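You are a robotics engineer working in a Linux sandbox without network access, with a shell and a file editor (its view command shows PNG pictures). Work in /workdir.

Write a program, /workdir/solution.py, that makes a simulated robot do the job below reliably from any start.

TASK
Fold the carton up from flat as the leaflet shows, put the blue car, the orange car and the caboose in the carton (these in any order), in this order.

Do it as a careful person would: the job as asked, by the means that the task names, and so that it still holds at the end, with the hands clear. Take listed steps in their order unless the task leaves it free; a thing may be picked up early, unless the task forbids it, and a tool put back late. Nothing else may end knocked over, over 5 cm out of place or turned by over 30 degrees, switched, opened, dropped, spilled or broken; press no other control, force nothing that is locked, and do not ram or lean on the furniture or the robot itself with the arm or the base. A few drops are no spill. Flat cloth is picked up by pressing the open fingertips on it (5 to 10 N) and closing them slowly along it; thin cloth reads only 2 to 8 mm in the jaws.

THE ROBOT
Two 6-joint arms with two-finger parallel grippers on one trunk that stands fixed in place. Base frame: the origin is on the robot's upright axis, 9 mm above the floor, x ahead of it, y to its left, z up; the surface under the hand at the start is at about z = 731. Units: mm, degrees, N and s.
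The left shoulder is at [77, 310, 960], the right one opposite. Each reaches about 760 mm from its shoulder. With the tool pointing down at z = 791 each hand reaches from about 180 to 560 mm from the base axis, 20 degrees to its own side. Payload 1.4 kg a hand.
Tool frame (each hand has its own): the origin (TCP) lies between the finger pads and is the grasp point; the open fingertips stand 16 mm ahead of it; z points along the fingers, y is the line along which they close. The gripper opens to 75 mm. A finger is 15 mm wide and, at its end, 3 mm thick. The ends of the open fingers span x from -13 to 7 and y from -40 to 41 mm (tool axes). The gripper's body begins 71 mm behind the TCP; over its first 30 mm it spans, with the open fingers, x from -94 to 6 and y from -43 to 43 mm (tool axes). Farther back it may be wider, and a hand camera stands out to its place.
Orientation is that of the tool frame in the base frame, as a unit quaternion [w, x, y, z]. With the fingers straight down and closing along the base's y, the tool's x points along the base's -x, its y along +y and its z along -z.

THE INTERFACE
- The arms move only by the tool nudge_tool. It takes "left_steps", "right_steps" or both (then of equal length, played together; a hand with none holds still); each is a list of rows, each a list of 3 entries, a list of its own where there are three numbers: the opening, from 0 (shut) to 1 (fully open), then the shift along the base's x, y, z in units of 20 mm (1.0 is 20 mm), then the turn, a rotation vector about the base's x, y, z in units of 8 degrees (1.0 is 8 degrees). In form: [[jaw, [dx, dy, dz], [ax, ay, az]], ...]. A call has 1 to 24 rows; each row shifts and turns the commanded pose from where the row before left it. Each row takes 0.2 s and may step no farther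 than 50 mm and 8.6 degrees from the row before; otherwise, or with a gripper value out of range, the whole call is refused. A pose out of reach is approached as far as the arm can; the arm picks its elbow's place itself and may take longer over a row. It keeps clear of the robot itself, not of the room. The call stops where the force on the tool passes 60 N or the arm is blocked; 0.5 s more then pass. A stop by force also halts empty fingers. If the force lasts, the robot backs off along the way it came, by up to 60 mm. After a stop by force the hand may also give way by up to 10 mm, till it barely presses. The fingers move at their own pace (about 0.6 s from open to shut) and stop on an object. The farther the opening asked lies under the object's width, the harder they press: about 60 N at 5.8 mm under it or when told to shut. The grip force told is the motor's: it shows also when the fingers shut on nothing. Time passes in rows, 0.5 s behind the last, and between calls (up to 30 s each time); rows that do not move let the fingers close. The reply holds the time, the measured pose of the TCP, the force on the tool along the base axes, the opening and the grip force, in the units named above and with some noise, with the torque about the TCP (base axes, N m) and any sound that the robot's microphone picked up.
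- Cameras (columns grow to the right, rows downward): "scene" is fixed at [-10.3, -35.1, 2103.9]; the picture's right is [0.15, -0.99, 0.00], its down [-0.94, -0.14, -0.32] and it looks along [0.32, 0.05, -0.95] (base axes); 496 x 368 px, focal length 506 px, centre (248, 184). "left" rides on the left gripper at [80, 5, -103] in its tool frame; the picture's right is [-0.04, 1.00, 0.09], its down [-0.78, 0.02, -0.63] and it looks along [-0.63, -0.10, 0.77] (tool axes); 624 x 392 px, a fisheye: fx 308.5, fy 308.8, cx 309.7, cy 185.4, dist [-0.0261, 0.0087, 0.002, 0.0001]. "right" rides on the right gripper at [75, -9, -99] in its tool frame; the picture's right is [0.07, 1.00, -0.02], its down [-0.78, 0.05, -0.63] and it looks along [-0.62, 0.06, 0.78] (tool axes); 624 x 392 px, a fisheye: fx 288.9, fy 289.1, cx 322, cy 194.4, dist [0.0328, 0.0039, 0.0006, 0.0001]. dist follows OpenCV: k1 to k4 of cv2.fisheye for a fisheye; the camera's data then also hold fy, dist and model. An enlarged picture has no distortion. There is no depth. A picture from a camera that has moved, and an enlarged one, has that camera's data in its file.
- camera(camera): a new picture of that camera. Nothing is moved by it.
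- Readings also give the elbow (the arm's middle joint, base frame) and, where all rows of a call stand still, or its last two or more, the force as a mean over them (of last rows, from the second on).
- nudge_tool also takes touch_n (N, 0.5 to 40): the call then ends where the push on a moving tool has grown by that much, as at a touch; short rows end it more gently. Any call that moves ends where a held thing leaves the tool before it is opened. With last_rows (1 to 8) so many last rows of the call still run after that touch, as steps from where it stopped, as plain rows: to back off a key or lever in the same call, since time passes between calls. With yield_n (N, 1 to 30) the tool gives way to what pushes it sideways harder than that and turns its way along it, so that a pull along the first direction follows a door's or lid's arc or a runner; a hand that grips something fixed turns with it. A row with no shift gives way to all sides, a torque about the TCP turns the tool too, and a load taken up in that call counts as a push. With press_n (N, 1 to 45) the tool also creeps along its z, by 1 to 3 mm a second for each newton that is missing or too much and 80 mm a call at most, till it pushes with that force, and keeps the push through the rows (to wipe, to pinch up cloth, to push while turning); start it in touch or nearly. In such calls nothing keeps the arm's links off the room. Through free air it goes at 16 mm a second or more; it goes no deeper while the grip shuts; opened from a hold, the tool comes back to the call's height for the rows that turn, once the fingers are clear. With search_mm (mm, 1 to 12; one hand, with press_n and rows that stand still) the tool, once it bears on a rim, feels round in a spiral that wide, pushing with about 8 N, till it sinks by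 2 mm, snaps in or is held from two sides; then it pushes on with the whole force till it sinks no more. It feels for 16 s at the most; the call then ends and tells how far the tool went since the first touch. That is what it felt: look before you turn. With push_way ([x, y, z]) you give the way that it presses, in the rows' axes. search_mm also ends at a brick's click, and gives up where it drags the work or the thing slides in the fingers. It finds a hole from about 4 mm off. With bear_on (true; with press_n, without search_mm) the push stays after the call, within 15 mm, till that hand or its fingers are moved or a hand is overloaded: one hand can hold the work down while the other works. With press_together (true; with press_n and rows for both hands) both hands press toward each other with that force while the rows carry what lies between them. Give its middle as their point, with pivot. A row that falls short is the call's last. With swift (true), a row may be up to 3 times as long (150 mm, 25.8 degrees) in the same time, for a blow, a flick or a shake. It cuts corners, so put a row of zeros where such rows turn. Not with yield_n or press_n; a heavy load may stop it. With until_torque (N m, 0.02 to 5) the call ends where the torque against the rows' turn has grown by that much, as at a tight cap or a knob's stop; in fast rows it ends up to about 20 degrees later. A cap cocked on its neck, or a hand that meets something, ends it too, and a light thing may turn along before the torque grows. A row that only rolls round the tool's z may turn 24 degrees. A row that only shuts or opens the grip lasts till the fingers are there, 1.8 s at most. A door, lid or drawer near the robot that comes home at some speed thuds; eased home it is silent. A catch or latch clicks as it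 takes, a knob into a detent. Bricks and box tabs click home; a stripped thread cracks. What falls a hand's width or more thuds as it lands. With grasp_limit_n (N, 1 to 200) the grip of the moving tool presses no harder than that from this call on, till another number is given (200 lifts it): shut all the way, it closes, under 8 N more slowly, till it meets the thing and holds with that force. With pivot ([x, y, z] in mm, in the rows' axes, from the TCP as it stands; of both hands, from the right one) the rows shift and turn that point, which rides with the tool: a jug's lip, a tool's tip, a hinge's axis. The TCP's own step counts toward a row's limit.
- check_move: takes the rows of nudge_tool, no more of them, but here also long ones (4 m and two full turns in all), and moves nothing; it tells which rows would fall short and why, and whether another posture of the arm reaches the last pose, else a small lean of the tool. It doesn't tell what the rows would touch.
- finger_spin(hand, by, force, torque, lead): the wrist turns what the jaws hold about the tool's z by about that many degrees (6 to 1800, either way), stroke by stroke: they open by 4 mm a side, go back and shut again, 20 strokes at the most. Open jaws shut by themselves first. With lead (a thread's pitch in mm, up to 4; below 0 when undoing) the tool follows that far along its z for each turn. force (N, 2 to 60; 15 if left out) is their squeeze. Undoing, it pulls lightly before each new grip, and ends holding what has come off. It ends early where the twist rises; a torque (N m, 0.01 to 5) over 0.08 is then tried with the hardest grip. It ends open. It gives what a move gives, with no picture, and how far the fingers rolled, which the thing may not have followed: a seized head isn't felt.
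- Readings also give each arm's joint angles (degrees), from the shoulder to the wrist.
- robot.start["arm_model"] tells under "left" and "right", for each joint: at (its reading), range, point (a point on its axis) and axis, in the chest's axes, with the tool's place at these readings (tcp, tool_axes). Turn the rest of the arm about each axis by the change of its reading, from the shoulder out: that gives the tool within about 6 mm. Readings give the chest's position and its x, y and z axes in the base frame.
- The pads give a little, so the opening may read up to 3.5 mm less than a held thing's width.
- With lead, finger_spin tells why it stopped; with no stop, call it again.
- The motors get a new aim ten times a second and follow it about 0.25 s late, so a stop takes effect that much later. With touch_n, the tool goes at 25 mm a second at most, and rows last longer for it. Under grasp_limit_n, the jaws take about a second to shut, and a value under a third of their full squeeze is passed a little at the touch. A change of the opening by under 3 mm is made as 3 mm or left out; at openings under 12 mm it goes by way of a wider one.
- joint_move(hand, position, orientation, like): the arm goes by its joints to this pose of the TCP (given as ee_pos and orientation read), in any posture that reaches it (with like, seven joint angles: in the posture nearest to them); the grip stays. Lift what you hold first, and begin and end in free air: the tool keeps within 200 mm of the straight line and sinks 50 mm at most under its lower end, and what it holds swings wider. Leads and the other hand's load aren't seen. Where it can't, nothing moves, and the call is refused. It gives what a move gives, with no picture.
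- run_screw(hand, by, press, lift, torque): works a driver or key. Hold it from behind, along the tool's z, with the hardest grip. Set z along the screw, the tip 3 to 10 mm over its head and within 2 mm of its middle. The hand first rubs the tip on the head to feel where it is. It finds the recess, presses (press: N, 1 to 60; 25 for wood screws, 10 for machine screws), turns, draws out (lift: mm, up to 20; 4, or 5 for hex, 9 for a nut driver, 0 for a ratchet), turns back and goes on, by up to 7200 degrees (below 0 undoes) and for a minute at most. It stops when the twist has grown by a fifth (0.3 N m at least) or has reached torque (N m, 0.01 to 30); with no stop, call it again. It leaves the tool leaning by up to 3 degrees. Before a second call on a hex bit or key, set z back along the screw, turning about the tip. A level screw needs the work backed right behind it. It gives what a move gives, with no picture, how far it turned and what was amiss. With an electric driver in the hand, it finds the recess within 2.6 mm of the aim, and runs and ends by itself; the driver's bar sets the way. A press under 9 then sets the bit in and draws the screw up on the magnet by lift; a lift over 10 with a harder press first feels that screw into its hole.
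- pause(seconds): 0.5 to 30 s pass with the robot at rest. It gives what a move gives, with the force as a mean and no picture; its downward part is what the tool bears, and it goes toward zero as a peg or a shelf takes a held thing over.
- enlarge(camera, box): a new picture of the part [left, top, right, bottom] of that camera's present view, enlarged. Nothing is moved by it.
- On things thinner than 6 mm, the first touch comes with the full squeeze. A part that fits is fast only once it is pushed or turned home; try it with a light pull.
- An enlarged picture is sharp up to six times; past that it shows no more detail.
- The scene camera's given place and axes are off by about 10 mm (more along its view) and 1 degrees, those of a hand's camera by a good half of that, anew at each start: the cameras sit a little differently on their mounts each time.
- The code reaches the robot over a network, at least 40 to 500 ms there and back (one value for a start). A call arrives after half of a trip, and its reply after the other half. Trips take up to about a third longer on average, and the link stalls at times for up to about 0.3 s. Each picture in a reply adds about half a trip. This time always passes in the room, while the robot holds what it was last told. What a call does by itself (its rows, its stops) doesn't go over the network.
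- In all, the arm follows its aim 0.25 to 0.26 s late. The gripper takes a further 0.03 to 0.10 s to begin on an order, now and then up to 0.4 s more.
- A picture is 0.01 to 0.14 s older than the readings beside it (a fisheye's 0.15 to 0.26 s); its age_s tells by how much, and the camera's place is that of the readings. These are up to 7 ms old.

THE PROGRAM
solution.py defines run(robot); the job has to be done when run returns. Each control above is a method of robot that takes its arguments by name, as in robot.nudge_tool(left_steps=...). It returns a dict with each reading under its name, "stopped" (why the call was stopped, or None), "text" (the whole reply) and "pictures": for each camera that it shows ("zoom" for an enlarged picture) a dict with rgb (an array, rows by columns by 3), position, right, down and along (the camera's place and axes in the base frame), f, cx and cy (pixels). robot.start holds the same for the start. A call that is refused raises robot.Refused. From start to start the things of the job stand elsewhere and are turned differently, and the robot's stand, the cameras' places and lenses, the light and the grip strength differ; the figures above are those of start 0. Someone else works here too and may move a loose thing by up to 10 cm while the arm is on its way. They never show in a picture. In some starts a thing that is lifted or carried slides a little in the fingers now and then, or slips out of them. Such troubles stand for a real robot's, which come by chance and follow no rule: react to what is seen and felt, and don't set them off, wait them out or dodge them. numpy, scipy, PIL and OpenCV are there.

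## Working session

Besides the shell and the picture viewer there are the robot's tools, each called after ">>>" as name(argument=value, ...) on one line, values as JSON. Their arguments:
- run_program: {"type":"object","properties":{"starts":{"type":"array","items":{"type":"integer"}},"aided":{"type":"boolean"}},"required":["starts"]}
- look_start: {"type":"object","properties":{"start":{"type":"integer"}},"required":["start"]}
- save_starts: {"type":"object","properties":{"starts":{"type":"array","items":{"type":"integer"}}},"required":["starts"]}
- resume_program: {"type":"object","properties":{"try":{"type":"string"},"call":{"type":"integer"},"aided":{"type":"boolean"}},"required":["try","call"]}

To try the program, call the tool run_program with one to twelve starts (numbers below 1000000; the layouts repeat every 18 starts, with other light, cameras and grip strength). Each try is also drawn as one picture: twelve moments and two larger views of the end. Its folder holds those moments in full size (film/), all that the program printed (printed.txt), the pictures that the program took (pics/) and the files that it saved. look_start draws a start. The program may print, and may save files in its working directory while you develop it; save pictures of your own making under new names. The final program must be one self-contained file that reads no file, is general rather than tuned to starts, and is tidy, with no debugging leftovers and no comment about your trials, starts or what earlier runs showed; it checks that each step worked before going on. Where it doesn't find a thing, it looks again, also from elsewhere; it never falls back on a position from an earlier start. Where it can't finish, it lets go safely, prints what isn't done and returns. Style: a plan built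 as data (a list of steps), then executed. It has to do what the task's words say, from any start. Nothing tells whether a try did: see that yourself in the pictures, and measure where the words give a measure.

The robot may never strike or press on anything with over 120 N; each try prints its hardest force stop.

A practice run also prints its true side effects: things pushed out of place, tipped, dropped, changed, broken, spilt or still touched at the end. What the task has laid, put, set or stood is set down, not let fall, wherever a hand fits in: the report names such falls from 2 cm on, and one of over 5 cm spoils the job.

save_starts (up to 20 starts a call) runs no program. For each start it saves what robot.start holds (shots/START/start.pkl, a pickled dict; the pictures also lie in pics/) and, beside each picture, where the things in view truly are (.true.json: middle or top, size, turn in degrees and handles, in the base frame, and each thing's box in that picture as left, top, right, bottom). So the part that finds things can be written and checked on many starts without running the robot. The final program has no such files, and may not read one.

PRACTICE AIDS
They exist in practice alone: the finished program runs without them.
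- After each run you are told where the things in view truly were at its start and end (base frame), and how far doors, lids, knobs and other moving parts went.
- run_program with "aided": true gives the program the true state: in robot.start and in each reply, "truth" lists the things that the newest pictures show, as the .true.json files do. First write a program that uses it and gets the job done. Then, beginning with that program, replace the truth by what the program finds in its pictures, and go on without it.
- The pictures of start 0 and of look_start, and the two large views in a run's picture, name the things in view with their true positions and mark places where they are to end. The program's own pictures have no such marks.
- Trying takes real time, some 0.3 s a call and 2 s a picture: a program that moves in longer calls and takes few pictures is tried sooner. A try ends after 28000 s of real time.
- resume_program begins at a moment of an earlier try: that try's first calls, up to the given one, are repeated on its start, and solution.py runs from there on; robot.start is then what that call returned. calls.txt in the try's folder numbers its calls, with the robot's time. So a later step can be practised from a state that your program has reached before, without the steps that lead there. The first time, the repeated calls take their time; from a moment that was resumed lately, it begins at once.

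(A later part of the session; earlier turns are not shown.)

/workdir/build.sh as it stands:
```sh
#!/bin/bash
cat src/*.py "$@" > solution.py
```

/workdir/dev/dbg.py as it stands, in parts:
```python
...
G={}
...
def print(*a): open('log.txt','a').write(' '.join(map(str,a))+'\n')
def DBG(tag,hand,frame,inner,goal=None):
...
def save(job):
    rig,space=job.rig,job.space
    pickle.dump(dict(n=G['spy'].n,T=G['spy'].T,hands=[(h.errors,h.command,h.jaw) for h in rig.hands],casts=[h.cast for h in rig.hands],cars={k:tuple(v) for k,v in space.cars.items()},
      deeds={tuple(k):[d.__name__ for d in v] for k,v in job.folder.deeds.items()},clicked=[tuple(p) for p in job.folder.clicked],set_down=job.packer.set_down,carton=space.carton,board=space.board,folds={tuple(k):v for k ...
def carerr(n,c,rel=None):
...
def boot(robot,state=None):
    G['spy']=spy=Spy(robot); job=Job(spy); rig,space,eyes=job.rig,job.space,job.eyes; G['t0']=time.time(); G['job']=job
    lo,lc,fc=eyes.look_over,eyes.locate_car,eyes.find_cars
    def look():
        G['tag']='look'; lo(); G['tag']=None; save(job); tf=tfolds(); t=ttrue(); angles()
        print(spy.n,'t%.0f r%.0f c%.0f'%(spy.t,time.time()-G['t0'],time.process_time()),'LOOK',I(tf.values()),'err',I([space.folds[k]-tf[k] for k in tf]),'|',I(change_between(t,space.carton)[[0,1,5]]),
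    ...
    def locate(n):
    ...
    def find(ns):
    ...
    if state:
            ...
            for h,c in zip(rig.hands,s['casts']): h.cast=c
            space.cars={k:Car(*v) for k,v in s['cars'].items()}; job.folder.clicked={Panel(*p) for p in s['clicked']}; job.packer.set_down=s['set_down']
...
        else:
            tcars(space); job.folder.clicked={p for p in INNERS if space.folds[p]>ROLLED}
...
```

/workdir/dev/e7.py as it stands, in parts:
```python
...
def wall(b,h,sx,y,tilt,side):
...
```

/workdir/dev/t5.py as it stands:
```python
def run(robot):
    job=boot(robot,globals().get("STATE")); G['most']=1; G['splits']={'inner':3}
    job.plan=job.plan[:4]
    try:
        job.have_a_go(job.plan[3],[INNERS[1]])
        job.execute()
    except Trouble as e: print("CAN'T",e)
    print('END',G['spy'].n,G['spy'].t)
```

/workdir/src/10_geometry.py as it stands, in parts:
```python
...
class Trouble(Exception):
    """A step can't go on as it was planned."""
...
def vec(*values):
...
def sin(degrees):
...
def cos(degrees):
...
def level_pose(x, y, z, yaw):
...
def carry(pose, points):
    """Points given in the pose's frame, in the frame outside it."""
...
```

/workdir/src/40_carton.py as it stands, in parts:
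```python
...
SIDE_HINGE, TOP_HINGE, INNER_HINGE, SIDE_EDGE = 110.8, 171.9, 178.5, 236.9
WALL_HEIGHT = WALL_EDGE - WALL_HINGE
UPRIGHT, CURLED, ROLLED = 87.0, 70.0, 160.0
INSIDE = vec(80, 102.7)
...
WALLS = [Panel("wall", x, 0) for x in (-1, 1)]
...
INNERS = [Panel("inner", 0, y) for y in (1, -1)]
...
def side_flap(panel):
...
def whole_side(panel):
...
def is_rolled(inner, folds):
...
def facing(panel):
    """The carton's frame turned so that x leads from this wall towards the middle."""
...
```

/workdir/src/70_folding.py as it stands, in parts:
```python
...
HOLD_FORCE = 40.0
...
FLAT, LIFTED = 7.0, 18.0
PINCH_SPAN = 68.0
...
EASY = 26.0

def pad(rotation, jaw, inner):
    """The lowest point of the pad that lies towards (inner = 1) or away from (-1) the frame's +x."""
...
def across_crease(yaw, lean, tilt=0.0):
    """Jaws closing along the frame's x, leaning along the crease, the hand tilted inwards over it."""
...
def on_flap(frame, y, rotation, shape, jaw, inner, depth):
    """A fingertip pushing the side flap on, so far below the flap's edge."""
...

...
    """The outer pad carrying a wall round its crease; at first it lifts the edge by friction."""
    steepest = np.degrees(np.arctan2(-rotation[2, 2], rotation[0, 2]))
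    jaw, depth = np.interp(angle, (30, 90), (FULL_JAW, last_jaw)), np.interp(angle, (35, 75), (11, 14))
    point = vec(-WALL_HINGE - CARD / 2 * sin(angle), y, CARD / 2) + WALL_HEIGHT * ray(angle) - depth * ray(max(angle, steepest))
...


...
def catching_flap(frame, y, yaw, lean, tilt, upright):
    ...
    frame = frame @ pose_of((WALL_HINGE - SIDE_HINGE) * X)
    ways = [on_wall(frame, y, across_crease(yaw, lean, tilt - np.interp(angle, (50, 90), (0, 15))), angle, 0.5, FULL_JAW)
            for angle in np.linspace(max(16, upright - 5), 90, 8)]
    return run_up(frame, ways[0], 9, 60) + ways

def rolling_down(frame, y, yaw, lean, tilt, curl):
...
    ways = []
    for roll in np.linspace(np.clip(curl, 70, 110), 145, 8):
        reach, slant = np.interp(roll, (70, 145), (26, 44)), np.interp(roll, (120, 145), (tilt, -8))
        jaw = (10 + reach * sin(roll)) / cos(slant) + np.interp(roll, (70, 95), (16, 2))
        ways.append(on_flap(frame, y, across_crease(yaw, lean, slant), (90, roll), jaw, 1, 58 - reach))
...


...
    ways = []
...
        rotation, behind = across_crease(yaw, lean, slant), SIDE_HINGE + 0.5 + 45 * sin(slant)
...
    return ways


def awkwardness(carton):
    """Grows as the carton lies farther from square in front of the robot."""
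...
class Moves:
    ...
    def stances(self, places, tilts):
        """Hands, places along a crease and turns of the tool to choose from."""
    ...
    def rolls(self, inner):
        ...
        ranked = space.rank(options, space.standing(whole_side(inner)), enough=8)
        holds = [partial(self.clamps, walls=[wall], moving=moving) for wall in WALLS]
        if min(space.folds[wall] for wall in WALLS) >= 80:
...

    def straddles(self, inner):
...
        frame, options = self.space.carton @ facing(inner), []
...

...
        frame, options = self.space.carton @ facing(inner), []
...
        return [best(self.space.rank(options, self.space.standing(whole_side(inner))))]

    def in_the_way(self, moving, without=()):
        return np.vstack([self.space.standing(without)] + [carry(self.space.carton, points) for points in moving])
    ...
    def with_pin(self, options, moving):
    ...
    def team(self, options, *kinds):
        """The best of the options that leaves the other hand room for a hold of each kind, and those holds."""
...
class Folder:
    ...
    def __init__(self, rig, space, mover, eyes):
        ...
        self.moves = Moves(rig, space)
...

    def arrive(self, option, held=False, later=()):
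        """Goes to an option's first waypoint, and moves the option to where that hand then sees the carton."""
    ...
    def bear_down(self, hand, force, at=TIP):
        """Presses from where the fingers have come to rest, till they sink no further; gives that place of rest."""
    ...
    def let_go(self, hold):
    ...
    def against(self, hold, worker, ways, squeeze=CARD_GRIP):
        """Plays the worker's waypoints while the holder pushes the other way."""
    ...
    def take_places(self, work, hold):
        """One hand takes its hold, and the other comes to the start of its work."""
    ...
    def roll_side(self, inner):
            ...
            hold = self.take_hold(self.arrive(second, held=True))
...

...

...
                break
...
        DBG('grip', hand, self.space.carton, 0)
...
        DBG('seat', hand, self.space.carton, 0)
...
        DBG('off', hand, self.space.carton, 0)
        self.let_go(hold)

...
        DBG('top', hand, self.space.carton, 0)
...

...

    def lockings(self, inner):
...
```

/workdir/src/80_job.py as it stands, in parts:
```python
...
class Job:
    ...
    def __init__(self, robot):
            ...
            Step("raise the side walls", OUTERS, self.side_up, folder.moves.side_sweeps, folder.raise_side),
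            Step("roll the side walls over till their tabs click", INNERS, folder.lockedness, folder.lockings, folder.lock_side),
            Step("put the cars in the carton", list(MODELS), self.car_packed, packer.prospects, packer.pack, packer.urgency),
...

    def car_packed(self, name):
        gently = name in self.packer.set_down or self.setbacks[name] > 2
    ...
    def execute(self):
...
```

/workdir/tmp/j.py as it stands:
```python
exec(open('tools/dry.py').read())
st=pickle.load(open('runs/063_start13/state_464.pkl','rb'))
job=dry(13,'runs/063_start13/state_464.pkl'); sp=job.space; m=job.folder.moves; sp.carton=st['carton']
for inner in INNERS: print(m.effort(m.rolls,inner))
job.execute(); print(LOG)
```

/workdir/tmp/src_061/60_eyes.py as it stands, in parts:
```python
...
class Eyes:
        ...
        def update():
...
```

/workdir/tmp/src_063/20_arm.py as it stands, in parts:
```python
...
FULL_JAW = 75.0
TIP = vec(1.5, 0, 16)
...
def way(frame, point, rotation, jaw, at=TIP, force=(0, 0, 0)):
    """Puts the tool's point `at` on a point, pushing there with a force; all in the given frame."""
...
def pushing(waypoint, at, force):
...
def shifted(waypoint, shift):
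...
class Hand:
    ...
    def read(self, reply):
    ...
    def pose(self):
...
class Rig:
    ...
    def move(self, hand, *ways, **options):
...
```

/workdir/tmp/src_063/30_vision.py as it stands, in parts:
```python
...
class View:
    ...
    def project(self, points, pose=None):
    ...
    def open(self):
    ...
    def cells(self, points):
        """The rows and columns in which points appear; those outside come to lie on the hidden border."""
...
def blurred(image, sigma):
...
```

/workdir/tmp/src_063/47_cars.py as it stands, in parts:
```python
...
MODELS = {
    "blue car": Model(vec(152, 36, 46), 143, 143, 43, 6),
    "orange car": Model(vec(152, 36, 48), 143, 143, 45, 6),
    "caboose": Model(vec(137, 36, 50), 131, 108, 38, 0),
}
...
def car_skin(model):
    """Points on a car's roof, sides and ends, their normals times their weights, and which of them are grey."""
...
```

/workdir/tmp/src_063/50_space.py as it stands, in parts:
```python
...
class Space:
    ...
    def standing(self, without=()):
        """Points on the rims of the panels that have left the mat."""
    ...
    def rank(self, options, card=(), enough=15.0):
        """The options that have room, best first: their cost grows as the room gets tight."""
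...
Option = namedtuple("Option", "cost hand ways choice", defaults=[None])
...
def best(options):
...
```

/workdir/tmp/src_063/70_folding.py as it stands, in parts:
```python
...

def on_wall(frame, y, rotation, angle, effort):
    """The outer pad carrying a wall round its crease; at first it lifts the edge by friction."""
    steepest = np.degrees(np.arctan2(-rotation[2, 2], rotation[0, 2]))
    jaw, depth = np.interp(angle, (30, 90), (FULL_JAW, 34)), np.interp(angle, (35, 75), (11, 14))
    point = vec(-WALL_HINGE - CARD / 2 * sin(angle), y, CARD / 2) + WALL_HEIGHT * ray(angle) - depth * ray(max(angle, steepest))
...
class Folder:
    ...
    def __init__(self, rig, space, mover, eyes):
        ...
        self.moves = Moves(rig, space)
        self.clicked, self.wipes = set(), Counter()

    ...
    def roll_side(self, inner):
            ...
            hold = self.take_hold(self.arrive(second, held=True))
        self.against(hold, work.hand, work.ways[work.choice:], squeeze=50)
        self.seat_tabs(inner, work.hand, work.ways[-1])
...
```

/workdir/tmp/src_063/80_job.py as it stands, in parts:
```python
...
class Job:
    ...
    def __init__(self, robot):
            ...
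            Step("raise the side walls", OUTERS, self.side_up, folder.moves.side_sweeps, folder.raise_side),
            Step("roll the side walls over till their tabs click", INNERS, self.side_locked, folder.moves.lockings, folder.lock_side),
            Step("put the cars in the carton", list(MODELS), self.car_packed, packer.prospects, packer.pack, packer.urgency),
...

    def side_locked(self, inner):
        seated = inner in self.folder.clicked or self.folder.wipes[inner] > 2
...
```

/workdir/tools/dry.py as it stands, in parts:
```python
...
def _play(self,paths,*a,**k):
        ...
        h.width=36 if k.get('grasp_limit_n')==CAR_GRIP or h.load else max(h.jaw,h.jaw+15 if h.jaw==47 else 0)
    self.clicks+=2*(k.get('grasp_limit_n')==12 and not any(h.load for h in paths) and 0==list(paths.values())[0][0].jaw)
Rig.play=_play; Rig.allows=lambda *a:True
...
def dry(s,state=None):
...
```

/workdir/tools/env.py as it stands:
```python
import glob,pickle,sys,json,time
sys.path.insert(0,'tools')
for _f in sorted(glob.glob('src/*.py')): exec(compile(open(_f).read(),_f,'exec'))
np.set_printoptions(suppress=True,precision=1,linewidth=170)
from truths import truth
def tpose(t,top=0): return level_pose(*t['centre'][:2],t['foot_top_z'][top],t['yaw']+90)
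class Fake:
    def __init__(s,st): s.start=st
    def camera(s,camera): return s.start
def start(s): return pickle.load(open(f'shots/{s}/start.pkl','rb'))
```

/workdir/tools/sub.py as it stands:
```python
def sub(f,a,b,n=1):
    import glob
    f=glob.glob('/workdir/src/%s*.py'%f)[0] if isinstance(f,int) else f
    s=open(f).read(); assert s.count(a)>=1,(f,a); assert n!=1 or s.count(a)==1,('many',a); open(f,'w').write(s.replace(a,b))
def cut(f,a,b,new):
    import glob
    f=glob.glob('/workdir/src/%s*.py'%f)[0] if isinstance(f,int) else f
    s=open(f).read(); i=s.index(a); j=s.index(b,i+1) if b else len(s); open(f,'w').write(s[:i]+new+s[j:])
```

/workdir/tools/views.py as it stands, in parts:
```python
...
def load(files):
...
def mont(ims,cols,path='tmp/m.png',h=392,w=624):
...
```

```bash
cd /workdir; python3 - <<'E'
exec(open('tools/sub.py').read())
sub(70,"def on_wall(frame, y, rotation, angle, effort):","def on_wall(frame, y, rotation, angle, effort, last_jaw=34):")
sub(70,"(FULL_JAW, 34)), np","(FULL_JAW, last_jaw)), np")
sub(70,"angle, 0.5)._replace(jaw=FULL_JAW)","angle, 0.5, FULL_JAW)")
sub(70,"WIPING_JAWS = 8.0, 6.3, 8.9, 4.8\n","")
cut(70,"def rolling_down(","def awkwardness(",'''def rolling_down(frame, y, yaw, lean, tilt, curl):
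    """The inner finger rolls the inner wall down into the carton."""
    ways = []
    for roll in np.linspace(np.clip(curl, 70, 110), 145, 8):
        reach, slant = np.interp(roll, (70, 145), (26, 44)), np.interp(roll, (120, 145), (tilt, -8))
        jaw = (10 + reach * sin(roll)) / cos(slant) + np.interp(roll, (70, 95), (16, 2))
        ways.append(on_flap(frame, y, across_crease(yaw, lean, slant), (90, roll), jaw, 1, 58 - reach))
    return ways + closing_up(frame, y, yaw, lean)


def closing_up(frame, y, yaw, lean):
    """The jaws close the doubled wall; rocking back on its top as they do so lifts the tabs over the floor."""
    ways = []
    for jaw, slant, z in CLOSING:
        rotation, behind = across_crease(yaw, lean, slant), SIDE_HINGE + 0.5 + 45 * sin(slant)
        ways.append(way(frame, vec(-behind, y, z), rotation, jaw, pad(rotation, jaw, -1)))
    return ways


''')
sub(70,"PINCH_SPAN = 68.0\n",'''PINCH_SPAN = 68.0
# The opening, the inward tilt and the outer fingertip's height while the jaws close a side wall.
CLOSING = np.repeat([(35, 0, 23), (35, 6, 14), (31, 8, 15), (26, 8, 15), (20, 6, 16), (14, 3, 17), (7, 0, 18)], 3, 0)
''')
cut(70,"    def straddles(","    def in_the_way(",'''    def straddles(self, inner):
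        """The fingers come astride a side wall that is rolled in, but whose tabs haven't found their slots."""
        frame, options = self.space.carton @ facing(inner), []
        for hand, y, yaw, lean, _ in self.stances((-25, 0, 25), [0]):
            ways = closing_up(frame, y, yaw, lean)
            options.append(Option(abs(lean) / 2 + abs(y) / 5, hand, [shifted(ways[0], 65 * Z), *ways]))
        return self.with_pin(self.space.rank(options, self.space.standing(whole_side(inner)), enough=8), [])

    def presses(self, inner):
        """The ends of the shut fingers lie across the top of a side wall."""
        frame, options = self.space.carton @ facing(inner), []
        for hand, y, yaw, askew, lean, tilt in product(
                self.rig.hands, (-40, 0, 40), (0, 180), (-40, -20, 0, 20, 40), range(-30, 31, 10), (-10, 0, 10)):
            on_top = way(frame, vec(-INSIDE[1] - 2, y, WALL_HEIGHT + 4), across_crease(yaw + askew, lean, tilt), 0)
            cost = abs(askew) / 5 + abs(lean) / 4 + abs(tilt) + abs(y) / 20
            options.append(Option(cost, hand, [shifted(on_top, 30 * Z), on_top, pushing(on_top, TIP, -HOLD_FORCE * Z)]))
        return [best(self.space.rank(options, self.space.standing(whole_side(inner))))]

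''')
cut(70,"        self.against(hold, work.hand, work.ways[work.choice:], squeeze=50)",None,'''        self.against(hold, work.hand, work.ways[work.choice:-len(CLOSING)])
        self.seat_tabs(work, hold)

    def reseat_tabs(self, inner):
        self.seat_tabs(*self.take_places(*self.moves.straddles(inner)))

    def seat_tabs(self, work, hold):
        """Closes the doubled wall, and wipes the inner wall down in a grip so light that it slides on the outer one."""
        rig, hand, closing = self.rig, work.hand, work.ways[-len(CLOSING):]
        for first in (0, 9, 9, 6):
            self.against(hold, hand, closing[first:] + closing[-3:], squeeze=50)
            if hand.width < 11:
                break
        rig.move(hand, *[closing[-1]._replace(jaw=0)] * 3, grasp_limit_n=12)
        DBG('grip', hand, self.space.carton, 0)
        self.bear_down(hand, HOLD_FORCE)
        DBG('seat', hand, self.space.carton, 0)
        relieved = shifted(closing[-1], min(0, hand.pose[2, 3] + 8 - closing[-1].pose[2, 3]) * Z)._replace(jaw=0)
        loose = relieved._replace(jaw=22)
        rig.move(hand, *[relieved] * 3, loose, loose, shifted(loose, 75 * Z), step=15)
        DBG('off', hand, self.space.carton, 0)
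        self.let_go(hold)

    def press_home(self, inner):
        _, hand, (above, on_top, _), _ = self.arrive(*self.moves.presses(inner))
        self.rig.move(hand, on_top, pushing(on_top, TIP, -10 * Z), step=6)
        DBG('land', hand, self.space.carton, 0)
        self.bear_down(hand, HOLD_FORCE)
        DBG('top', hand, self.space.carton, 0)
        self.rig.move(hand, on_top, above, step=12)

    def next_locking(self, inner):
        """What a side wall needs next to get locked: the moves for it, and the deed."""
        if not is_rolled(inner, self.space.folds):
            return self.moves.rolls, self.roll_side
        if self.deeds[inner][-1:] == [self.press_home]:
            return self.moves.straddles, self.reseat_tabs
        return self.moves.presses, self.press_home

    def lockings(self, inner):
        return self.next_locking(inner)[0](inner)

    def lock_side(self, inner):
        deed, clicks = self.next_locking(inner)[1], self.rig.clicks
        if deed == self.roll_side:
            self.clicked.discard(inner)
            self.deeds[inner].clear()
        try:
            deed(inner)
        finally:
            self.clicked |= {inner} if self.rig.clicks > clicks else set()
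        self.deeds[inner].append(deed)
        self.space.folds.update(zip(side_flap(inner), (90, 180)))

    def lockedness(self, inner):
        """1 for a side that is rolled in and pressed home, and has clicked or stays shut after all that can be done."""
        presses = self.deeds[inner].count(self.press_home)
        return is_rolled(inner, self.space.folds) * (2 + min(presses, 1) + (inner in self.clicked or presses > 2)) / 4


''')
sub(70,"self.clicked, self.wipes = set(), Counter()","self.clicked, self.deeds = set(), {inner: [] for inner in INNERS}")
cut(80,"    def side_locked(","    def car_packed(","")
sub(80,"self.side_locked, folder.moves.lockings","folder.lockedness, folder.lockings")
sub('tools/dry.py',"k.get('step')==4","k.get('grasp_limit_n')==12 and not any(h.load for h in paths) and 0==list(paths.values())[0][0].jaw")
sub('dev/dbg.py',"clicked=[tuple(p)","deeds={tuple(k):[d.__name__ for d in v] for k,v in job.folder.deeds.items()},clicked=[tuple(p)")
sub('dev/dbg.py',"job.packer.set_down=s['set_down']\n","job.packer.set_down=s['set_down']\n            job.folder.deeds={p:[getattr(job.folder,d) for d in s.get('deeds',{}).get(tuple(p),['press_home']*(p in job.folder.clicked))] for p in INNERS}\n")
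sub('dev/t5.py',"G['splits']={'inner':4}","G['splits']={'inner':3}")
sub('dev/t5.py',"; G['splits']={}","")
E
./build.sh dev/dbg.py dev/state.py dev/t5.py; OMP_NUM_THREADS=1 python3 tmp/j.py;  (OMP_NUM_THREADS=1 python3 tmp/h.py 063_start13 60,64 60,64,76,80 92,96 108,112; OMP_NUM_THREADS=1 python3 tmp/h.py 063_start0 464,468 492,494 ) > tmp/h.log 2>&1 &
```

```text
0.0
15.0
['i0+ 0', 'i0+ 0', 'i0- 5', 'i0- 0', 'bl 14', 'ca 2', 'or 12']
```

>>> resume_program(try="063_start13", call=464, aided=true)

```text
start 13: the program ran to its end; ended at 1161 s after 149 calls; force stops 0; side effects: none; picture: runs/070_start13/film.png
truly, at the start (base frame, mm): carton middle [459.0, 112.0, 752.0], turned -98.0 degrees; blue car middle [526.0, -154.0, 775.0], turned 5.0 degrees; carton inside top [463.0, 112.0, 754.0], turned -98.0 degrees; orange car middle [497.0, -239.0, 776.0], turned 0.0 degrees; caboose middle [529.0, 404.0, 778.0], turned -22.0 degrees; carton left front ear middle [369.0, 271.0, 752.0], turned to 0.0 degrees (shut 90.0, open 0.0); carton front wall middle [348.0, 128.0, 752.0], turned to 0.0 degrees (shut 90.0, open 0.0); carton right front ear middle [330.0, -16.0, 752.0], turned to 0.0 degrees (shut 90.0, open 0.0); carton right inner wall middle [431.0, -94.0, 752.0], turned to 0.0 degrees (shut 90.0, open 0.0); carton right wall top middle [435.0, -61.0, 752.0], turned to 0.0 degrees (shut 90.0, open 0.0); carton left outer wall middle [479.0, 253.0, 752.0], turned to 0.0 degrees (shut 90.0, open 0.0); carton right outer wall middle [440.0, -28.0, 752.0], turned to 0.0 degrees (shut 90.0, open 0.0); stock box kit board middle [460.0, 118.0, 746.0], turned -81.0 degrees; carton left wall top middle [483.0, 286.0, 752.0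], turned to 0.0 degrees (shut 90.0, open 0.0); carton left inner wall middle [488.0, 319.0, 752.0], turned to 0.0 degrees (shut 90.0, open 0.0); carton right back ear middle [549.0, -46.0, 752.0], turned to 0.0 degrees (shut 90.0, open 0.0)
truly, at the end (base frame, mm): carton middle [396.0, 192.0, 752.0], turned -92.0 degrees; blue car middle [528.0, -154.0, 775.0], turned 5.0 degrees; carton inside top [400.0, 191.0, 754.0], turned -92.0 degrees; orange car middle [499.0, -239.0, 776.0], turned 0.0 degrees; caboose middle [531.0, 404.0, 778.0], turned -22.0 degrees; carton right inner wall middle [392.0, 63.0, 828.0], turned to 67.7 degrees (shut 90.0, open 0.0); carton left inner wall middle [402.0, 378.0, 807.0], turned to 1.2 degrees (shut 90.0, open 0.0); carton right wall top middle [391.0, 42.0, 804.0], turned to 15.6 degrees (shut 90.0, open 0.0); carton right front ear middle [337.0, 79.0, 792.0], turned to 79.8 degrees (shut 90.0, open 0.0); carton left back ear middle [456.0, 303.0, 792.0], turned to 80.9 degrees (shut 90.0, open 0.0); carton left wall top middle [402.0, 361.0, 778.0], turned to 36.3 degrees (shut 90.0, open 0.0); carton left front ear middle [344.0, 307.0, 792.0], turned to 80.4 degrees (shut 90.0, open 0.0); carton right outer wall middle [392.0, 62.0, 777.0], turned to 52.3 degrees (shut 90.0, open 0.0); carton left outer wall middle [401.0, 331.0, 764.0], turned to 22.1 degrees (shut 90.0, open 0.0); carton right back ear middle [448.0, 82.0, 792.0], turned to 89.2 degrees (shut 90.0, open 0.0); carton front wall middle [305.0, 195.0, 782.0], turned to 72.1 degrees (shut 90.0, open 0.0)
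truly, parts that move: carton left front ear turns from 90 (shut) to 0 (open) degrees: 0 at the start, 0 to 80.4 on the way, 80.4 at the end; carton front wall turns from 90 (shut) to 0 (open) degrees: 0 at the start, 0 to 89.2 on the way, 72.1 at the end; carton right front ear turns from 90 (shut) to 0 (open) degrees: 0 at the start, 0 to 122.3 on the way, 79.8 at the end; carton right inner wall turns from 90 (shut) to 0 (open) degrees: 0 at the start, 0 to 115.1 on the way, 67.7 at the end; carton right wall top turns from 90 (shut) to 0 (open) degrees: 0 at the start, -14.9 to 51.9 on the way, 15.6 at the end; carton left outer wall turns from 90 (shut) to 0 (open) degrees: 0 at the start, 0 to 24.8 on the way, 22.1 at the end; carton right outer wall turns from 90 (shut) to 0 (open) degrees: 0 at the start, 0 to 91.9 on the way, 52.3 at the end; carton left wall top turns from 90 (shut) to 0 (open) degrees: 0 at the start, 0 to 36.7 on the way, 36.3 at the end
```

```bash
cd /workdir && grep -vE "hoist|down" runs/070_start13/log.txt | sed 's/ c=(\([0-9]*\), \([0-9-]*\), 75[23], [0-9-]*)//' | tr -s ' ' | cut -c1-130; cat tmp/h.log
```

```text
== inner 0 -1 15 sb0
470 hover l sh0.90 [-0.4 2.1 0. ] [ 0.1 -0. 0. ]
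473 hold l [-5.2 2.9 -7.3] w0 g41 F [ 1 0 31] H1 bw=78 fw=80 lbe=81 lfe=80 low=23 lwt=35 rbe=85 rfe=81 riw=60 row=54 rwt=48
477 hover r sh0.86 [-1.2 -0.3 2.1] [-0.3 -0.4 -0.4]
480 under r [-1.5 4.9 5.6] w75 g0 F [-6 -6 1] H31 bw=77 fw=79 rbe=85 rfe=82 row=55 rwt=47
481 w3 r [-1.6 -0.4 0.9] w75 g0 F [ 4 4 -1] H31 bw=76 fw=77 rbe=93 rfe=89 riw=59 row=63 rwt=45
482 w6 r [-1.6 -2.7 -0.7] w75 g0 F [ 3 2 -2] H31 rbe=101 rfe=97 riw=56 row=75 rwt=42
483 w7 r [-1.4 -4.3 -0.7] w75 g0 F [ 2 -1 1] H31 rbe=104 rfe=100 row=78 rwt=41
489 hover l sh0.35 [ 1.1 -8.2 -3.7] [-0.5 1.2 0.3]
493 hold l [4.6 1.8 0.3] w9 g9 F [ 0 -1 15] H-1 bw=73 fw=88 low=24 rbe=90 rfe=88 riw=55 row=66
498 hover l sh0.45 [ -5.6 -14.7 -4.5] [ 0.4 -1.1 0.3]
503 hold l [-6.1 -0.3 -2.7] w10 g24 F [ 4 0 18] H1 bw=90 fw=73 lbe=80 low=14 rbe=88 rfe=83 row=61 rwt=42
504 w3 r [ 1.8 19.2 18.6] w49 g8 F [-7 -5 17] H16 fw=74 lbe=81 rbe=89 rfe=102 riw=65 row=77 rwt=31
505 w6 r [ 2.3 26.3 23.4] w45 g9 F [-8 -2 21] H16 fw=77 low=15 rbe=90 rfe=115 riw=71 row=88 rwt=24
506 w8 r [ 1.9 30.2 25.6] w43 g28 F [-9 -7 24] H17 bw=89 fw=81 low=20 rbe=134 rfe=121 riw=72 row=92 rwt=25
507 w3 r [ 1.2 27.4 25.6] w41 g33 F [-9 -8 28] H17 fw=84 low=18 rbe=157 rfe=122 riw=76 rwt=24
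508 w6 r [ 0.3 29.7 34.1] w40 g31 F [-15 -14 41] H17 bw=90 low=16 riw=74 rwt=26
509 w9 r [ 0.3 33. 33.4] w40 g45 F [-16 -18 44] H16 lbe=82 low=14 rbe=158
510 w12 r [ 0.6 34.8 33.5] w40 g44 F [-9 -1 45] H16 rbe=157 riw=76 rwt=24
511 w15 r [ 1.1 34.8 32.4] w38 g40 F [-11 2 42] H16 rbe=156 rfe=119 riw=96 rwt=5
512 w18 r [ 2.2 33.5 31.5] w35 g42 F [-16 0 38] H16 rbe=155 rfe=117 riw=110 rwt=-10
513 w21 r [ 2. 33.2 31.1] w31 g40 F [-14 1 36] H16 low=15 rbe=154 riw=115 rwt=-15
514 w24 r [ 2. 33.2 31.1] w31 g40 F [-13 1 36] H15 
515 w3 r [ 1. 30.7 35.1] w31 g32 F [-16 -13 44] H16 bw=91 low=3 rbe=156 riw=104 rwt=-3
516 w6 r [ 2.1 31.4 33.8] w31 g45 F [-11 3 45] H15 fw=83 low=4 rfe=116 riw=105 rwt=-4
517 w9 r [ 2.7 31. 33.2] w29 g38 F [-13 3 41] H16 low=5 rbe=155 riw=109 rwt=-8
518 w12 r [ 3. 30.7 32.6] w25 g42 F [-18 -3 38] H16 low=6 rfe=115 riw=112 rwt=-11
519 w15 r [ 3.1 30.6 32.5] w24 g41 F [-17 -2 37] H16 rwt=-12
520 w3 r [ 3. 30.2 35.3] w30 g23 F [-14 -5 43] H16 fw=84 low=5 rfe=116 riw=53 rwt=46
521 w6 r [ 3.5 30.3 34.9] w27 g38 F [-12 2 44] H15 fw=82 lbe=83 rbe=153 rfe=110 riw=87 rwt=15
522 w9 r [ 4.1 29.9 33.9] w26 g39 F [-13 2 41] H16 low=6 rbe=152 rfe=108 riw=99 rwt=2
523 w12 r [ 4.1 29.7 33. ] w22 g39 F [-13 1 37] H16 low=7 rbe=151 rfe=107 riw=109 rwt=-8
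524 w15 r [ 4.1 29.4 32.9] w22 g43 F [-12 0 39] H15 riw=111 rwt=-9
525 w3 r [ 4.3 26.2 36.3] w31 g0 F [-18 -9 43] H15 fw=84 low=5 rbe=152 rfe=110 riw=49 rwt=51
526 w6 r [ 4.5 29.9 36.4] w27 g8 F [-17 -8 42] H16 riw=48 rwt=52
527 w9 r [ 5.2 30.3 35.4] w26 g30 F [-13 3 41] H15 fw=82 low=6 rbe=151 rfe=104 riw=65 rwt=36
528 w12 r [ 5. 29.7 34.4] w24 g41 F [-12 2 38] H16 fw=80 rbe=149 rfe=99 riw=89 rwt=13
529 w15 r [ 5.4 29.6 33.4] w21 g43 F [-13 1 37] H16 low=8 rbe=148 rfe=98 riw=99 rwt=3
530 w18 r [ 5.4 29.6 33.5] w21 g41 F [-11 -1 37] H15 rbe=147 riw=101 rwt=1
531 grip r [ 6.9 -74.8 49.8] w21 g13 F [-12 0 38] H15 lbe=84 riw=99 rwt=4
532 seat r [ 2.1 -76.4 47.2] w21 g13 F [-1 6 41] H17 low=9 rwt=3
533 off r [ 1.7 -103.6 91.6] w21 g0 F [ 3 4 -1] H16 low=12 lwt=37 rbe=89 rfe=80 riw=68 row=53 rwt=16
541 match 3 sh0.92
541 follow ca[1 2 -2 y0 r0 L-3] 0.34 of 153 -4 -1 0
541 t1034 r275 c55 LOOK 72 72 80 81 80 89 52 15 38 83 err 0 0 0 0 -1 -1 -2 1 0 1 | 1 1 0
== inner 0 -1 15 sb1
545 hover l sh0.88 [-2.1 1.2 -0.1] [ 0.2 1. -0. ]
549 hold l [ 0.9 4.1 -1.2] w0 g42 F [ 1 1 23] H1 
553 hover r sh0.82 [ 1.2 -1.6 -0.5] [ 0.4 -0.2 -0.1]
555 under r [0.6 4.1 3.6] w75 g0 F [-6 -5 2] H25 
556 w3 r [ 2.3 2. -0.1] w75 g0 F [ 6 5 -1] H25 row=65 rwt=15
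557 w6 r [ 1.2 -0.8 -3.1] w75 g0 F [5 4 0] H24 fw=70 lbe=80 rfe=86 riw=66 row=77 rwt=14
558 w7 r [ 0.9 -0.7 -2.4] w75 g1 F [5 3 0] H26 rbe=91 rfe=94 riw=65 row=84 rwt=12
564 hover l sh0.46 [ -2.4 -11.6 -1.1] [-0.2 0.9 0.5]
567 hold l [ 8.6 2.8 -1.3] w10 g23 F [-3 -2 25] H-1 fw=89 low=16 lwt=36 rbe=89 rfe=88 row=66
572 hover l sh0.45 [-3.5 -0. -3.8] [ 0.4 -0.2 0.6]
575 hold l [-3.7 0.1 -4.1] w12 g25 F [-1 1 23] H-2 bw=89 fw=72 low=18 rfe=80 row=64
576 w3 r [0.9 7.1 9.5] w60 g27 F [-4 -9 16] H23 fw=70 lbe=81 rfe=81 riw=86 row=61 rwt=9
577 w6 r [-0.8 6.3 17.7] w60 g27 F [ -7 -10 33] H21 rfe=85 riw=87 row=64
578 w8 r [ 1.4 12.8 24.6] w60 g27 F [-9 -9 37] H22 fw=71 rfe=94 riw=88 row=70 rwt=8
579 w3 r [ 2.1 16.9 26.7] w60 g45 F [-10 -6 35] H20 fw=73 rfe=104 riw=90 row=77 rwt=6
580 w6 r [ 3. 24.1 34.3] w60 g44 F [-13 -6 42] H20 fw=74 rfe=110 riw=91 row=81 rwt=5
581 w9 r [ 3. 27.2 33.2] w60 g45 F [-14 -5 40] H21 fw=75 riw=92 row=82 rwt=6
582 w12 r [ 3.4 28.6 32.7] w60 g45 F [-4 12 45] H21 fw=76 row=81 rwt=7
583 w15 r [ 3.7 27.4 31.4] w60 g44 F [-7 9 42] H21 rfe=107 row=78 rwt=8
584 w18 r [ 3.6 24.6 30.2] w60 g45 F [-9 3 38] H22 rfe=102 row=74 rwt=10
585 w21 r [ 3.3 21.5 28.4] w60 g44 F [-8 4 38] H21 fw=77 rfe=97 row=69 rwt=13
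586 w24 r [ 2.1 11.2 22.9] w60 g45 F [-9 -3 32] H21 fw=86 rfe=92 riw=94 row=57 rwt=25
587 w3 r [-0.4 12.8 26.1] w59 g43 F [ -6 -10 35] H22 fw=87 rbe=114 rfe=109 riw=106 row=62 rwt=12
588 w6 r [ 2.3 11.8 24.5] w59 g43 F [-3 4 34] H21 rbe=103 rfe=105 riw=103 row=61 rwt=16
589 w9 r [ 2.3 10.7 23. ] w60 g43 F [-6 2 33] H20 rbe=88 rfe=92 riw=100 row=58 rwt=19
590 w12 r [ 2.6 9.4 21.2] w60 g43 F [-8 -1 31] H21 rfe=86 riw=95 row=55 rwt=25
591 w15 r [ 2.6 9.4 21.2] w60 g44 F [-7 -1 30] H22 
592 w3 r [-0.4 11.1 25.2] w59 g42 F [-6 -8 33] H21 rbe=114 rfe=107 riw=107 row=60 rwt=12
593 w6 r [ 2.2 9.8 23.6] w59 g42 F [-1 3 33] H22 rbe=106 rfe=101 riw=103 row=59 rwt=16
594 w9 r [ 2.5 9.3 21.7] w59 g42 F [-4 3 33] H22 fw=88 lbe=82 rbe=91 rfe=88 riw=101 row=56 rwt=19
595 w12 r [ 2.4 8. 20.2] w59 g42 F [-6 1 30] H22 rbe=89 rfe=86 riw=93 row=52 rwt=27
596 w15 r [ 2.4 8. 20.2] w59 g43 F [-5 0 30] H21 
597 w3 r [ 0.1 7.6 24.5] w59 g41 F [-6 -8 34] H22 rbe=122 rfe=106 riw=109 row=59 rwt=10
598 w6 r [ 2.3 8.4 24. ] w59 g40 F [-1 2 35] H22 rfe=105 riw=107 rwt=12
599 w9 r [ 2.7 8.8 22.4] w59 g41 F [-3 3 32] H22 rbe=110 rfe=97 riw=102 row=57 rwt=17
600 w12 r [ 2.9 7.5 20.5] w59 g41 F [-4 3 30] H22 fw=89 rbe=89 rfe=87 riw=95 row=54 rwt=25
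601 w15 r [ 3.1 6.2 19. ] w59 g41 F [-9 -4 28] H22 fw=88 rfe=86 riw=92 row=50 rwt=28
602 w18 r [ 3.1 6.2 19. ] w59 g41 F [-7 -4 28] H22 rbe=88 rfe=87
603 grip r [ -23.1 -100.3 37.1] w59 g13 F [-8 -5 29] H22 fw=89
604 seat r [ -26.5 -103. 33.4] w59 g13 F [ 2 5 42] H21 bw=90 rbe=87 rfe=86 riw=89 row=49 rwt=32
605 off r [-18.5 -84.7 83.1] w59 g13 F [ 3 7 -14] H28 bw=89 fw=76 lbe=83 low=24 rbe=88 rfe=83 riw=86 row=58 rwt=18 c=(405, 219, 76
613 match 2 sh0.93
613 follow ca[1 2 -2 y-1 r0 L-3] 0.34 of 216 -4 -1 0
613 t1161 r488 c73 LOOK 72 74 80 81 80 89 52 22 38 83 err 0 -1 0 0 0 -1 -1 2 -1 0 | 1 0 0
== inner 0 1 inf sb0
CAN'T dev stop
END 613 1161.0
60,64 bl F['0.43/174'][0 -6 -1 y0 r0 L+0] [1 -6 -1 y0 r0 L+0] | or F['0.03/377']NONE NONE 2s
60,64,76,80 bl F['0.46/517'][-1 -3 -1 y0 r0 L+0] [-1 -2 -1 y0 r0 L+0] | or F['0.03/383']NONE NONE 3s
92,96 bl F['0.38/218'][-1 -1 -1 y0 r0 L+0] [1 -1 -1 y0 r0 L+0] | or F['-0.03/238']NONE NONE | ca F['0.52/71'][3 5 -6 y-1 r0 L+0] [-2 -3 -3 y0 r0 L-10] 3s
108,112 bl F['0.59/309'][-4 -4 -1 y0 r0 L+0] [-5 -3 -1 y0 r0 L+0] | or F['0.25/259'][5 -2 -1 y0 r0 L+0] [-5 -2 -1 y0 r0 L+0] 3s
464,468 or F['0.53/416'][0 -3 -2 y-2 r0 L+0] [-1 -3 -2 y-2 r0 L+0] 1s
492,494 sh0.88 0 0 0 0 0 0 0 0 0 0 | bl* F['0.45/262'][1 0 -1 y0 r0 L+0] [-1 0 -1 y0 r0 L+0] | or* F['-0.12/305']NONE NONE | ca F['0.50/137'][-3 5 -6 y0 r0 L+0] [-4 6 -6 y-1 r0 L+0] 5s
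```

```bash
cd /workdir; python3 - <<'E'
exec(open('tools/sub.py').read())
cut(70,"        holds = [partial(self.clamps, walls=[wall]","    def straddles(",'''        leaning = [wall for wall in WALLS if space.folds[wall] < 80]
        if leaning and curl < CURLED:
            return self.team(ranked, *[partial(self.clamps, walls=[wall], moving=moving) for wall in WALLS])
        if leaning or upright < 20:
            return self.team(ranked, partial(self.clamps, walls=leaning or WALLS, moving=moving))
        return self.with_pin(ranked, moving)

''')
sub(70,"max(16, upright - 5), 90, 8)","max(16, upright - 5), 95, 8)")
sub(70,"        self.seat_tabs(work, hold)\n",'''        if work.hand.pose[2, 3] > work.hand.goal.pose[2, 3] + 14:
            raise Trouble("something props the inner wall up")
        self.seat_tabs(work, hold)
''')
sub(80,"folder.lockedness, folder.lockings, folder.lock_side),","folder.lockedness, folder.lockings, folder.lock_side,\n                 self.uncurled),")
sub(80,"    def car_packed(",'''    def uncurled(self, inner):
        """A flap that has sprung back curled is best left till the other side holds the walls upright."""
        return self.space.folds[inner] < CURLED or is_rolled(inner, self.space.folds)

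    def car_packed(''')
E
cat > dev/t5.py <<'E'
def run(robot):
    job=boot(robot,globals().get("STATE")); G['most']=1
    job.plan=job.plan[:4]
    try: job.execute()
    except Trouble as e: print("CAN'T",e)
    print('END',G['spy'].n,G['spy'].t)
E
cat > tools/lg.sh <<'E'
#!/bin/bash
# compact log: lg.sh RUN [from-call [to-call]]
awk -v a=${2:-0} -v b=${3:-99999} '$1+0>0{n=$1+0} n>=a&&n<=b' runs/$1/log.txt | grep -vE "hoist|down|follow" | sed 's/ c=(\([0-9]*\), \([0-9-]*\), \([0-9]*\), \([0-9-]*\))/ c\1,\2,\3,\4/; s/\.[0-9]* / /g; s/\.[0-9]*\]/]/g' | tr -s ' ' | cut -c1-${W:-125}
E
chmod +x tools/lg.sh; ./build.sh dev/dbg.py dev/state.py dev/t5.py
cat > tmp/k.py <<'E'
exec(open('tools/views.py').read())
ims=[]
for run,n in (('063_start13',60),('063_start13',92),('063_start0',494)):
    rig,space,views,true,tf,d=load(['runs/%s/view_%03d.pkl'%(run,n)]); v=views[0]; T=d['T']['orange car']
    P=d['shift']@level_pose(*T['centre'],T['yaw']); u=v.project(P[:3,3]).astype(int); a,b=max(0,u[0]-104),max(0,u[1]-65)
    ims.append(v.rgb[b:b+130,a:a+208])
    pts,nr,g=car_skin(MODELS['orange car']); pts=carry(P,pts); ok=(((v.pose[:3,3]-pts)*(nr@P[:3,:3].T)).sum(1)>30)
    L=(np.log(blurred(v.rgb,0.8)+6)-v.cast)[v.cells(pts)]
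    for k in (0,1):
        q=L[ok&(g==k)]; print(run,n,k,len(q),*[np.percentile(x,(20,50,80)).round(2).tolist() for x in (q[:,0]-q[:,1],q[:,2]-q[:,1],q[:,1])],np.exp(v.cast).round())
mont(ims,3,h=260,w=416)
E
OMP_NUM_THREADS=1 python3 tmp/k.py
```

```text
063_start13 60 0 120 [0.02, 0.06, 0.45] [-0.49, -0.05, -0.04] [-1.32, -0.66, -0.57] [234. 219. 219.]
063_start13 60 1 120 [-0.12, 0.01, 0.26] [-0.21, -0.08, -0.03] [-0.67, -0.61, -0.55] [234. 219. 219.]
063_start13 92 0 55 [0.05, 0.13, 0.53] [-0.67, -0.18, -0.08] [-1.42, -1.2, -0.55] [234. 219. 219.]
063_start13 92 1 120 [-0.04, 0.02, 0.19] [-0.16, -0.06, -0.04] [-0.59, -0.57, -0.51] [234. 219. 219.]
063_start0 494 0 155 [0.13, 0.23, 0.53] [-0.54, -0.14, -0.08] [-1.49, -0.81, -0.59] [210. 217. 203.]
063_start0 494 1 120 [0.01, 0.02, 0.09] [-0.07, -0.04, -0.02] [-0.52, -0.5, -0.46] [210. 217. 203.]
```

View /workdir/tmp/m.png

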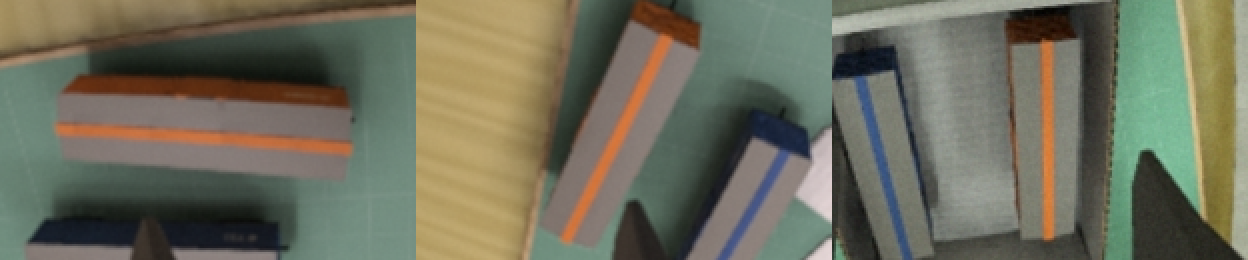

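>>> resume_program(try="063_start13", call=464, aided=true)

```text
start 13: the program ran to its end; ended at 1174 s after 133 calls; force stops 0; side effects: none; picture: runs/071_start13/film.png
truly, at the start (base frame, mm): carton middle [459.0, 112.0, 752.0], turned -98.0 degrees; blue car middle [526.0, -154.0, 775.0], turned 5.0 degrees; carton inside top [463.0, 112.0, 754.0], turned -98.0 degrees; orange car middle [497.0, -239.0, 776.0], turned 0.0 degrees; caboose middle [529.0, 404.0, 778.0], turned -22.0 degrees; carton left front ear middle [369.0, 271.0, 752.0], turned to 0.0 degrees (shut 90.0, open 0.0); carton front wall middle [348.0, 128.0, 752.0], turned to 0.0 degrees (shut 90.0, open 0.0); carton right front ear middle [330.0, -16.0, 752.0], turned to 0.0 degrees (shut 90.0, open 0.0); carton right inner wall middle [431.0, -94.0, 752.0], turned to 0.0 degrees (shut 90.0, open 0.0); carton right wall top middle [435.0, -61.0, 752.0], turned to 0.0 degrees (shut 90.0, open 0.0); carton left outer wall middle [479.0, 253.0, 752.0], turned to 0.0 degrees (shut 90.0, open 0.0); carton right outer wall middle [440.0, -28.0, 752.0], turned to 0.0 degrees (shut 90.0, open 0.0); stock box kit board middle [460.0, 118.0, 746.0], turned -81.0 degrees; carton left wall top middle [483.0, 286.0, 752.0], turned to 0.0 degrees (shut 90.0, open 0.0); carton left inner wall middle [488.0, 319.0, 752.0], turned to 0.0 degrees (shut 90.0, open 0.0); carton right back ear middle [549.0, -46.0, 752.0], turned to 0.0 degrees (shut 90.0, open 0.0)
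truly, at the end (base frame, mm): carton middle [403.0, 163.0, 752.0], turned -93.0 degrees; blue car middle [526.0, -154.0, 775.0], turned 5.0 degrees; carton inside top [407.0, 163.0, 754.0], turned -93.0 degrees; orange car middle [498.0, -239.0, 776.0], turned 0.0 degrees; caboose middle [529.0, 404.0, 778.0], turned -22.0 degrees; carton left wall top middle [409.0, 271.0, 813.0], turned to 90.5 degrees (shut 90.0, open 0.0); carton right wall top middle [398.0, 56.0, 814.0], turned to 90.0 degrees (shut 90.0, open 0.0); carton left outer wall middle [409.0, 274.0, 783.0], turned to 89.5 degrees (shut 90.0, open 0.0); carton left inner wall middle [408.0, 267.0, 783.0], turned to 88.8 degrees (shut 90.0, open 0.0); carton right outer wall middle [398.0, 53.0, 783.0], turned to 89.5 degrees (shut 90.0, open 0.0); carton right inner wall middle [398.0, 60.0, 783.0], turned to 89.3 degrees (shut 90.0, open 0.0); carton front wall middle [321.0, 168.0, 783.0], turned to 88.9 degrees (shut 90.0, open 0.0); carton back wall middle [485.0, 159.0, 783.0], turned to 88.9 degrees (shut 90.0, open 0.0); stock box kit board middle [460.0, 118.0, 746.0], turned -81.0 degrees; stock box leaflet middle [755.0, 198.0, 875.0], turned -86.0 degrees
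truly, parts that move: carton left front ear turns from 90 (shut) to 0 (open) degrees: 0 at the start, 0 to 92.3 on the way, 89.7 at the end; carton front wall turns from 90 (shut) to 0 (open) degrees: 0 at the start, 0 to 88.9 on the way, 88.9 at the end; carton right front ear turns from 90 (shut) to 0 (open) degrees: 0 at the start, 0 to 90 on the way, 89.7 at the end; carton right inner wall turns from 90 (shut) to 0 (open) degrees: 0 at the start, 0 to 112.4 on the way, 89.3 at the end; carton right wall top turns from 90 (shut) to 0 (open) degrees: 0 at the start, 0 to 91 on the way, 90 at the end; carton left outer wall turns from 90 (shut) to 0 (open) degrees: 0 at the start, 0 to 90.4 on the way, 89.5 at the end; carton right outer wall turns from 90 (shut) to 0 (open) degrees: 0 at the start, 0 to 90.4 on the way, 89.5 at the end; carton left wall top turns from 90 (shut) to 0 (open) degrees: 0 at the start, 0 to 90.6 on the way, 90.5 at the end
```

```bash
cd /workdir && tools/lg.sh 071_start13 | head -70
```

```text
== inner 0 1 0 sb0
470 hover r sh0 [ 1 0 -0] [-0 -0 -0 ]
475 hold r [ 0 -2 -1] w9 g0 F [-3 -4 14] H2 bw=72 fw=82 lbe=81 lfe=80 low=23 lwt=35 rbe=82 rfe=79 riw=60 row=42 rwt=47 c402,1
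479 hover l sh0 [-1 -1 -3 ] [-0 0 0]
482 under l [0 1 0 ] w13 g0 F [ 7 3 -3] H14 liw=2 low=40 lwt=43 rfe=79
483 w9 l [ 2 -3 3] w62 g0 F [1 0 4] H14 lbe=94 lfe=88 liw=6 low=81 lwt=60 row=39
488 hover r sh0 [ 0 0 -1] [ 0 0 -0 ]
492 hold r [-2 -8 -6 ] w8 g8 F [ 4 2 18] H4 bw=87 fw=78 lbe=89 lfe=87 rbe=80 row=28 c402,162,752,-93
493 w8 l [ 1 -3 4] w37 g0 F [0 0 6] H16 fw=85 lbe=90 lfe=92 liw=53 low=90 lwt=83 rbe=81 row=29
495 w24 l [ 1 -1 0] w9 g11 F [ 6 -2 2] H18 bw=88 fw=86 lfe=90 liw=111 lwt=69 rbe=82 row=30
496 grip l [ 2 107 20] w9 g11 F [ 6 -1 2] H17 
497 seat l [ 0 106 16] w9 g12 F [ 1 0 26] H17 fw=85 liw=103 lwt=77
498 off l [ 3 106 92] w22 g0 F [ 1 -1 -4] H18 liw=100 lwt=79 row=31
506 t982 r122 c14 LOOK 85 87 90 90 78 82 33 90 179 107 err 0 2 0 0 -2 -2 -2 0 0 3 | 1 0 0
== inner 0 1 0 sb0
510 hover l sh0 [-1 0 -1] [-0 -0 0]
 ! 511 heard: click, click
511 land l [ -3 102 64] w0 g0 F [5 0 8] H0 liw=99 lwt=80
512 top l [ -7 101 57] w0 g0 F [ 2 0 28] H1 liw=89 lwt=90 row=32
520 match 2 sh0.88
520 t1011 r150 c23 LOOK 85 87 90 90 79 82 32 90 179 107 err 0 3 0 0 0 0 -2 0 0 5 | 1 2 0
== inner 0 -1 10 sb0
524 hover l sh0 [ 0 1 -1] [-0 0 0 ]
529 hold l [-2 3 -4] w0 g3 F [ 3 0 29] H2 
533 hover r sh0 [-0 0 0] [-0 -0 0]
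535 under r [1 6 2 ] w75 g0 F [-5 -5 2] H29 
536 w7 r [-0 -2 -4] w75 g0 F [3 0 2] H30 rbe=89 rfe=89 row=87
537 w8 r [1 2 1] w36 g0 F [-6 -8 3] H31 riw=89 row=86 rwt=55
539 w24 r [ 0 1 -3] w8 g33 F [7 9 0] H29 fw=87 lwt=90 rbe=90 rfe=90 riw=112 row=90 rwt=68 c402,163,752,-93
540 grip r [ -23 -106 13] w8 g33 F [ 7 10 0] H30 
541 seat r [ -26 -112 2] w8 g33 F [-4 -2 27] H30 
542 off r [ -21 -104 80] w22 g0 F [ 1 1 -4] H30 rbe=86 rfe=85 riw=65 row=51 rwt=52 c403,163,752,-93
550 match 2 sh0.87
550 t1065 r262 c61 LOOK 87 87 90 90 85 86 51 90 179 117 err -1 3 0 0 -75 0 0 0 0 0 | -1 2 0
== inner 0 -1 10 sb1
554 hover l sh0 [-1 3 -1] [0 0 0]
557 hold l [-1 3 -4] w0 g44 F [ 1 0 30] H0 
561 hover r sh0 [ 1 -2 -0] [-0 0 0 ]
563 under r [1 3 3] w75 g0 F [-5 -6 1] H28 rfe=86 riw=67 row=53
564 w7 r [ 0 -3 -3] w75 g0 F [ 1 -3 1] H29 rbe=90 rfe=90 riw=65 row=90
565 w8 r [ 2 -1 1] w36 g0 F [-4 -8 3] H29 rbe=89 rfe=89 riw=86 row=86 rwt=58
567 w24 r [ 1 -1 -3] w9 g11 F [7 9 0] H29 rbe=90 rfe=90 riw=112 row=90 rwt=68
568 grip r [ -24 -107 14] w9 g11 F [7 8 1] H29 
 ! 569 heard: click, click
569 seat r [ -27 -111 3] w9 g11 F [ 1 2 29] H30 riw=101 rwt=80
570 off r [ -21 -102 83 ] w22 g0 F [ 1 1 -4] H29 fw=88 riw=99
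578 match 2 sh0.87
578 t1134 r350 c78 LOOK 89 87 90 90 90 90 90 90 179 179 err 1 2 0 0 0 0 0 0 0 0 | -2 3 0
== inner 0 -1 0 sb1
584 hover l sh0 [-3 3 -2] [-0 0 -0 ]
588 land l [ 0 -106 64] w0 g12 F [-6 5 4] H1 bw=89
589 top l [ -3 -105 56] w0 g12 F [ 2 0 29] H0 riw=89 rwt=91
597 t1174 r375 c81 LOOK 89 89 90 90 90 90 90 90 179 179 err 1 1 0 0 0 0 0 0 0 0 | 0 0 0
END 597 1173.6
```

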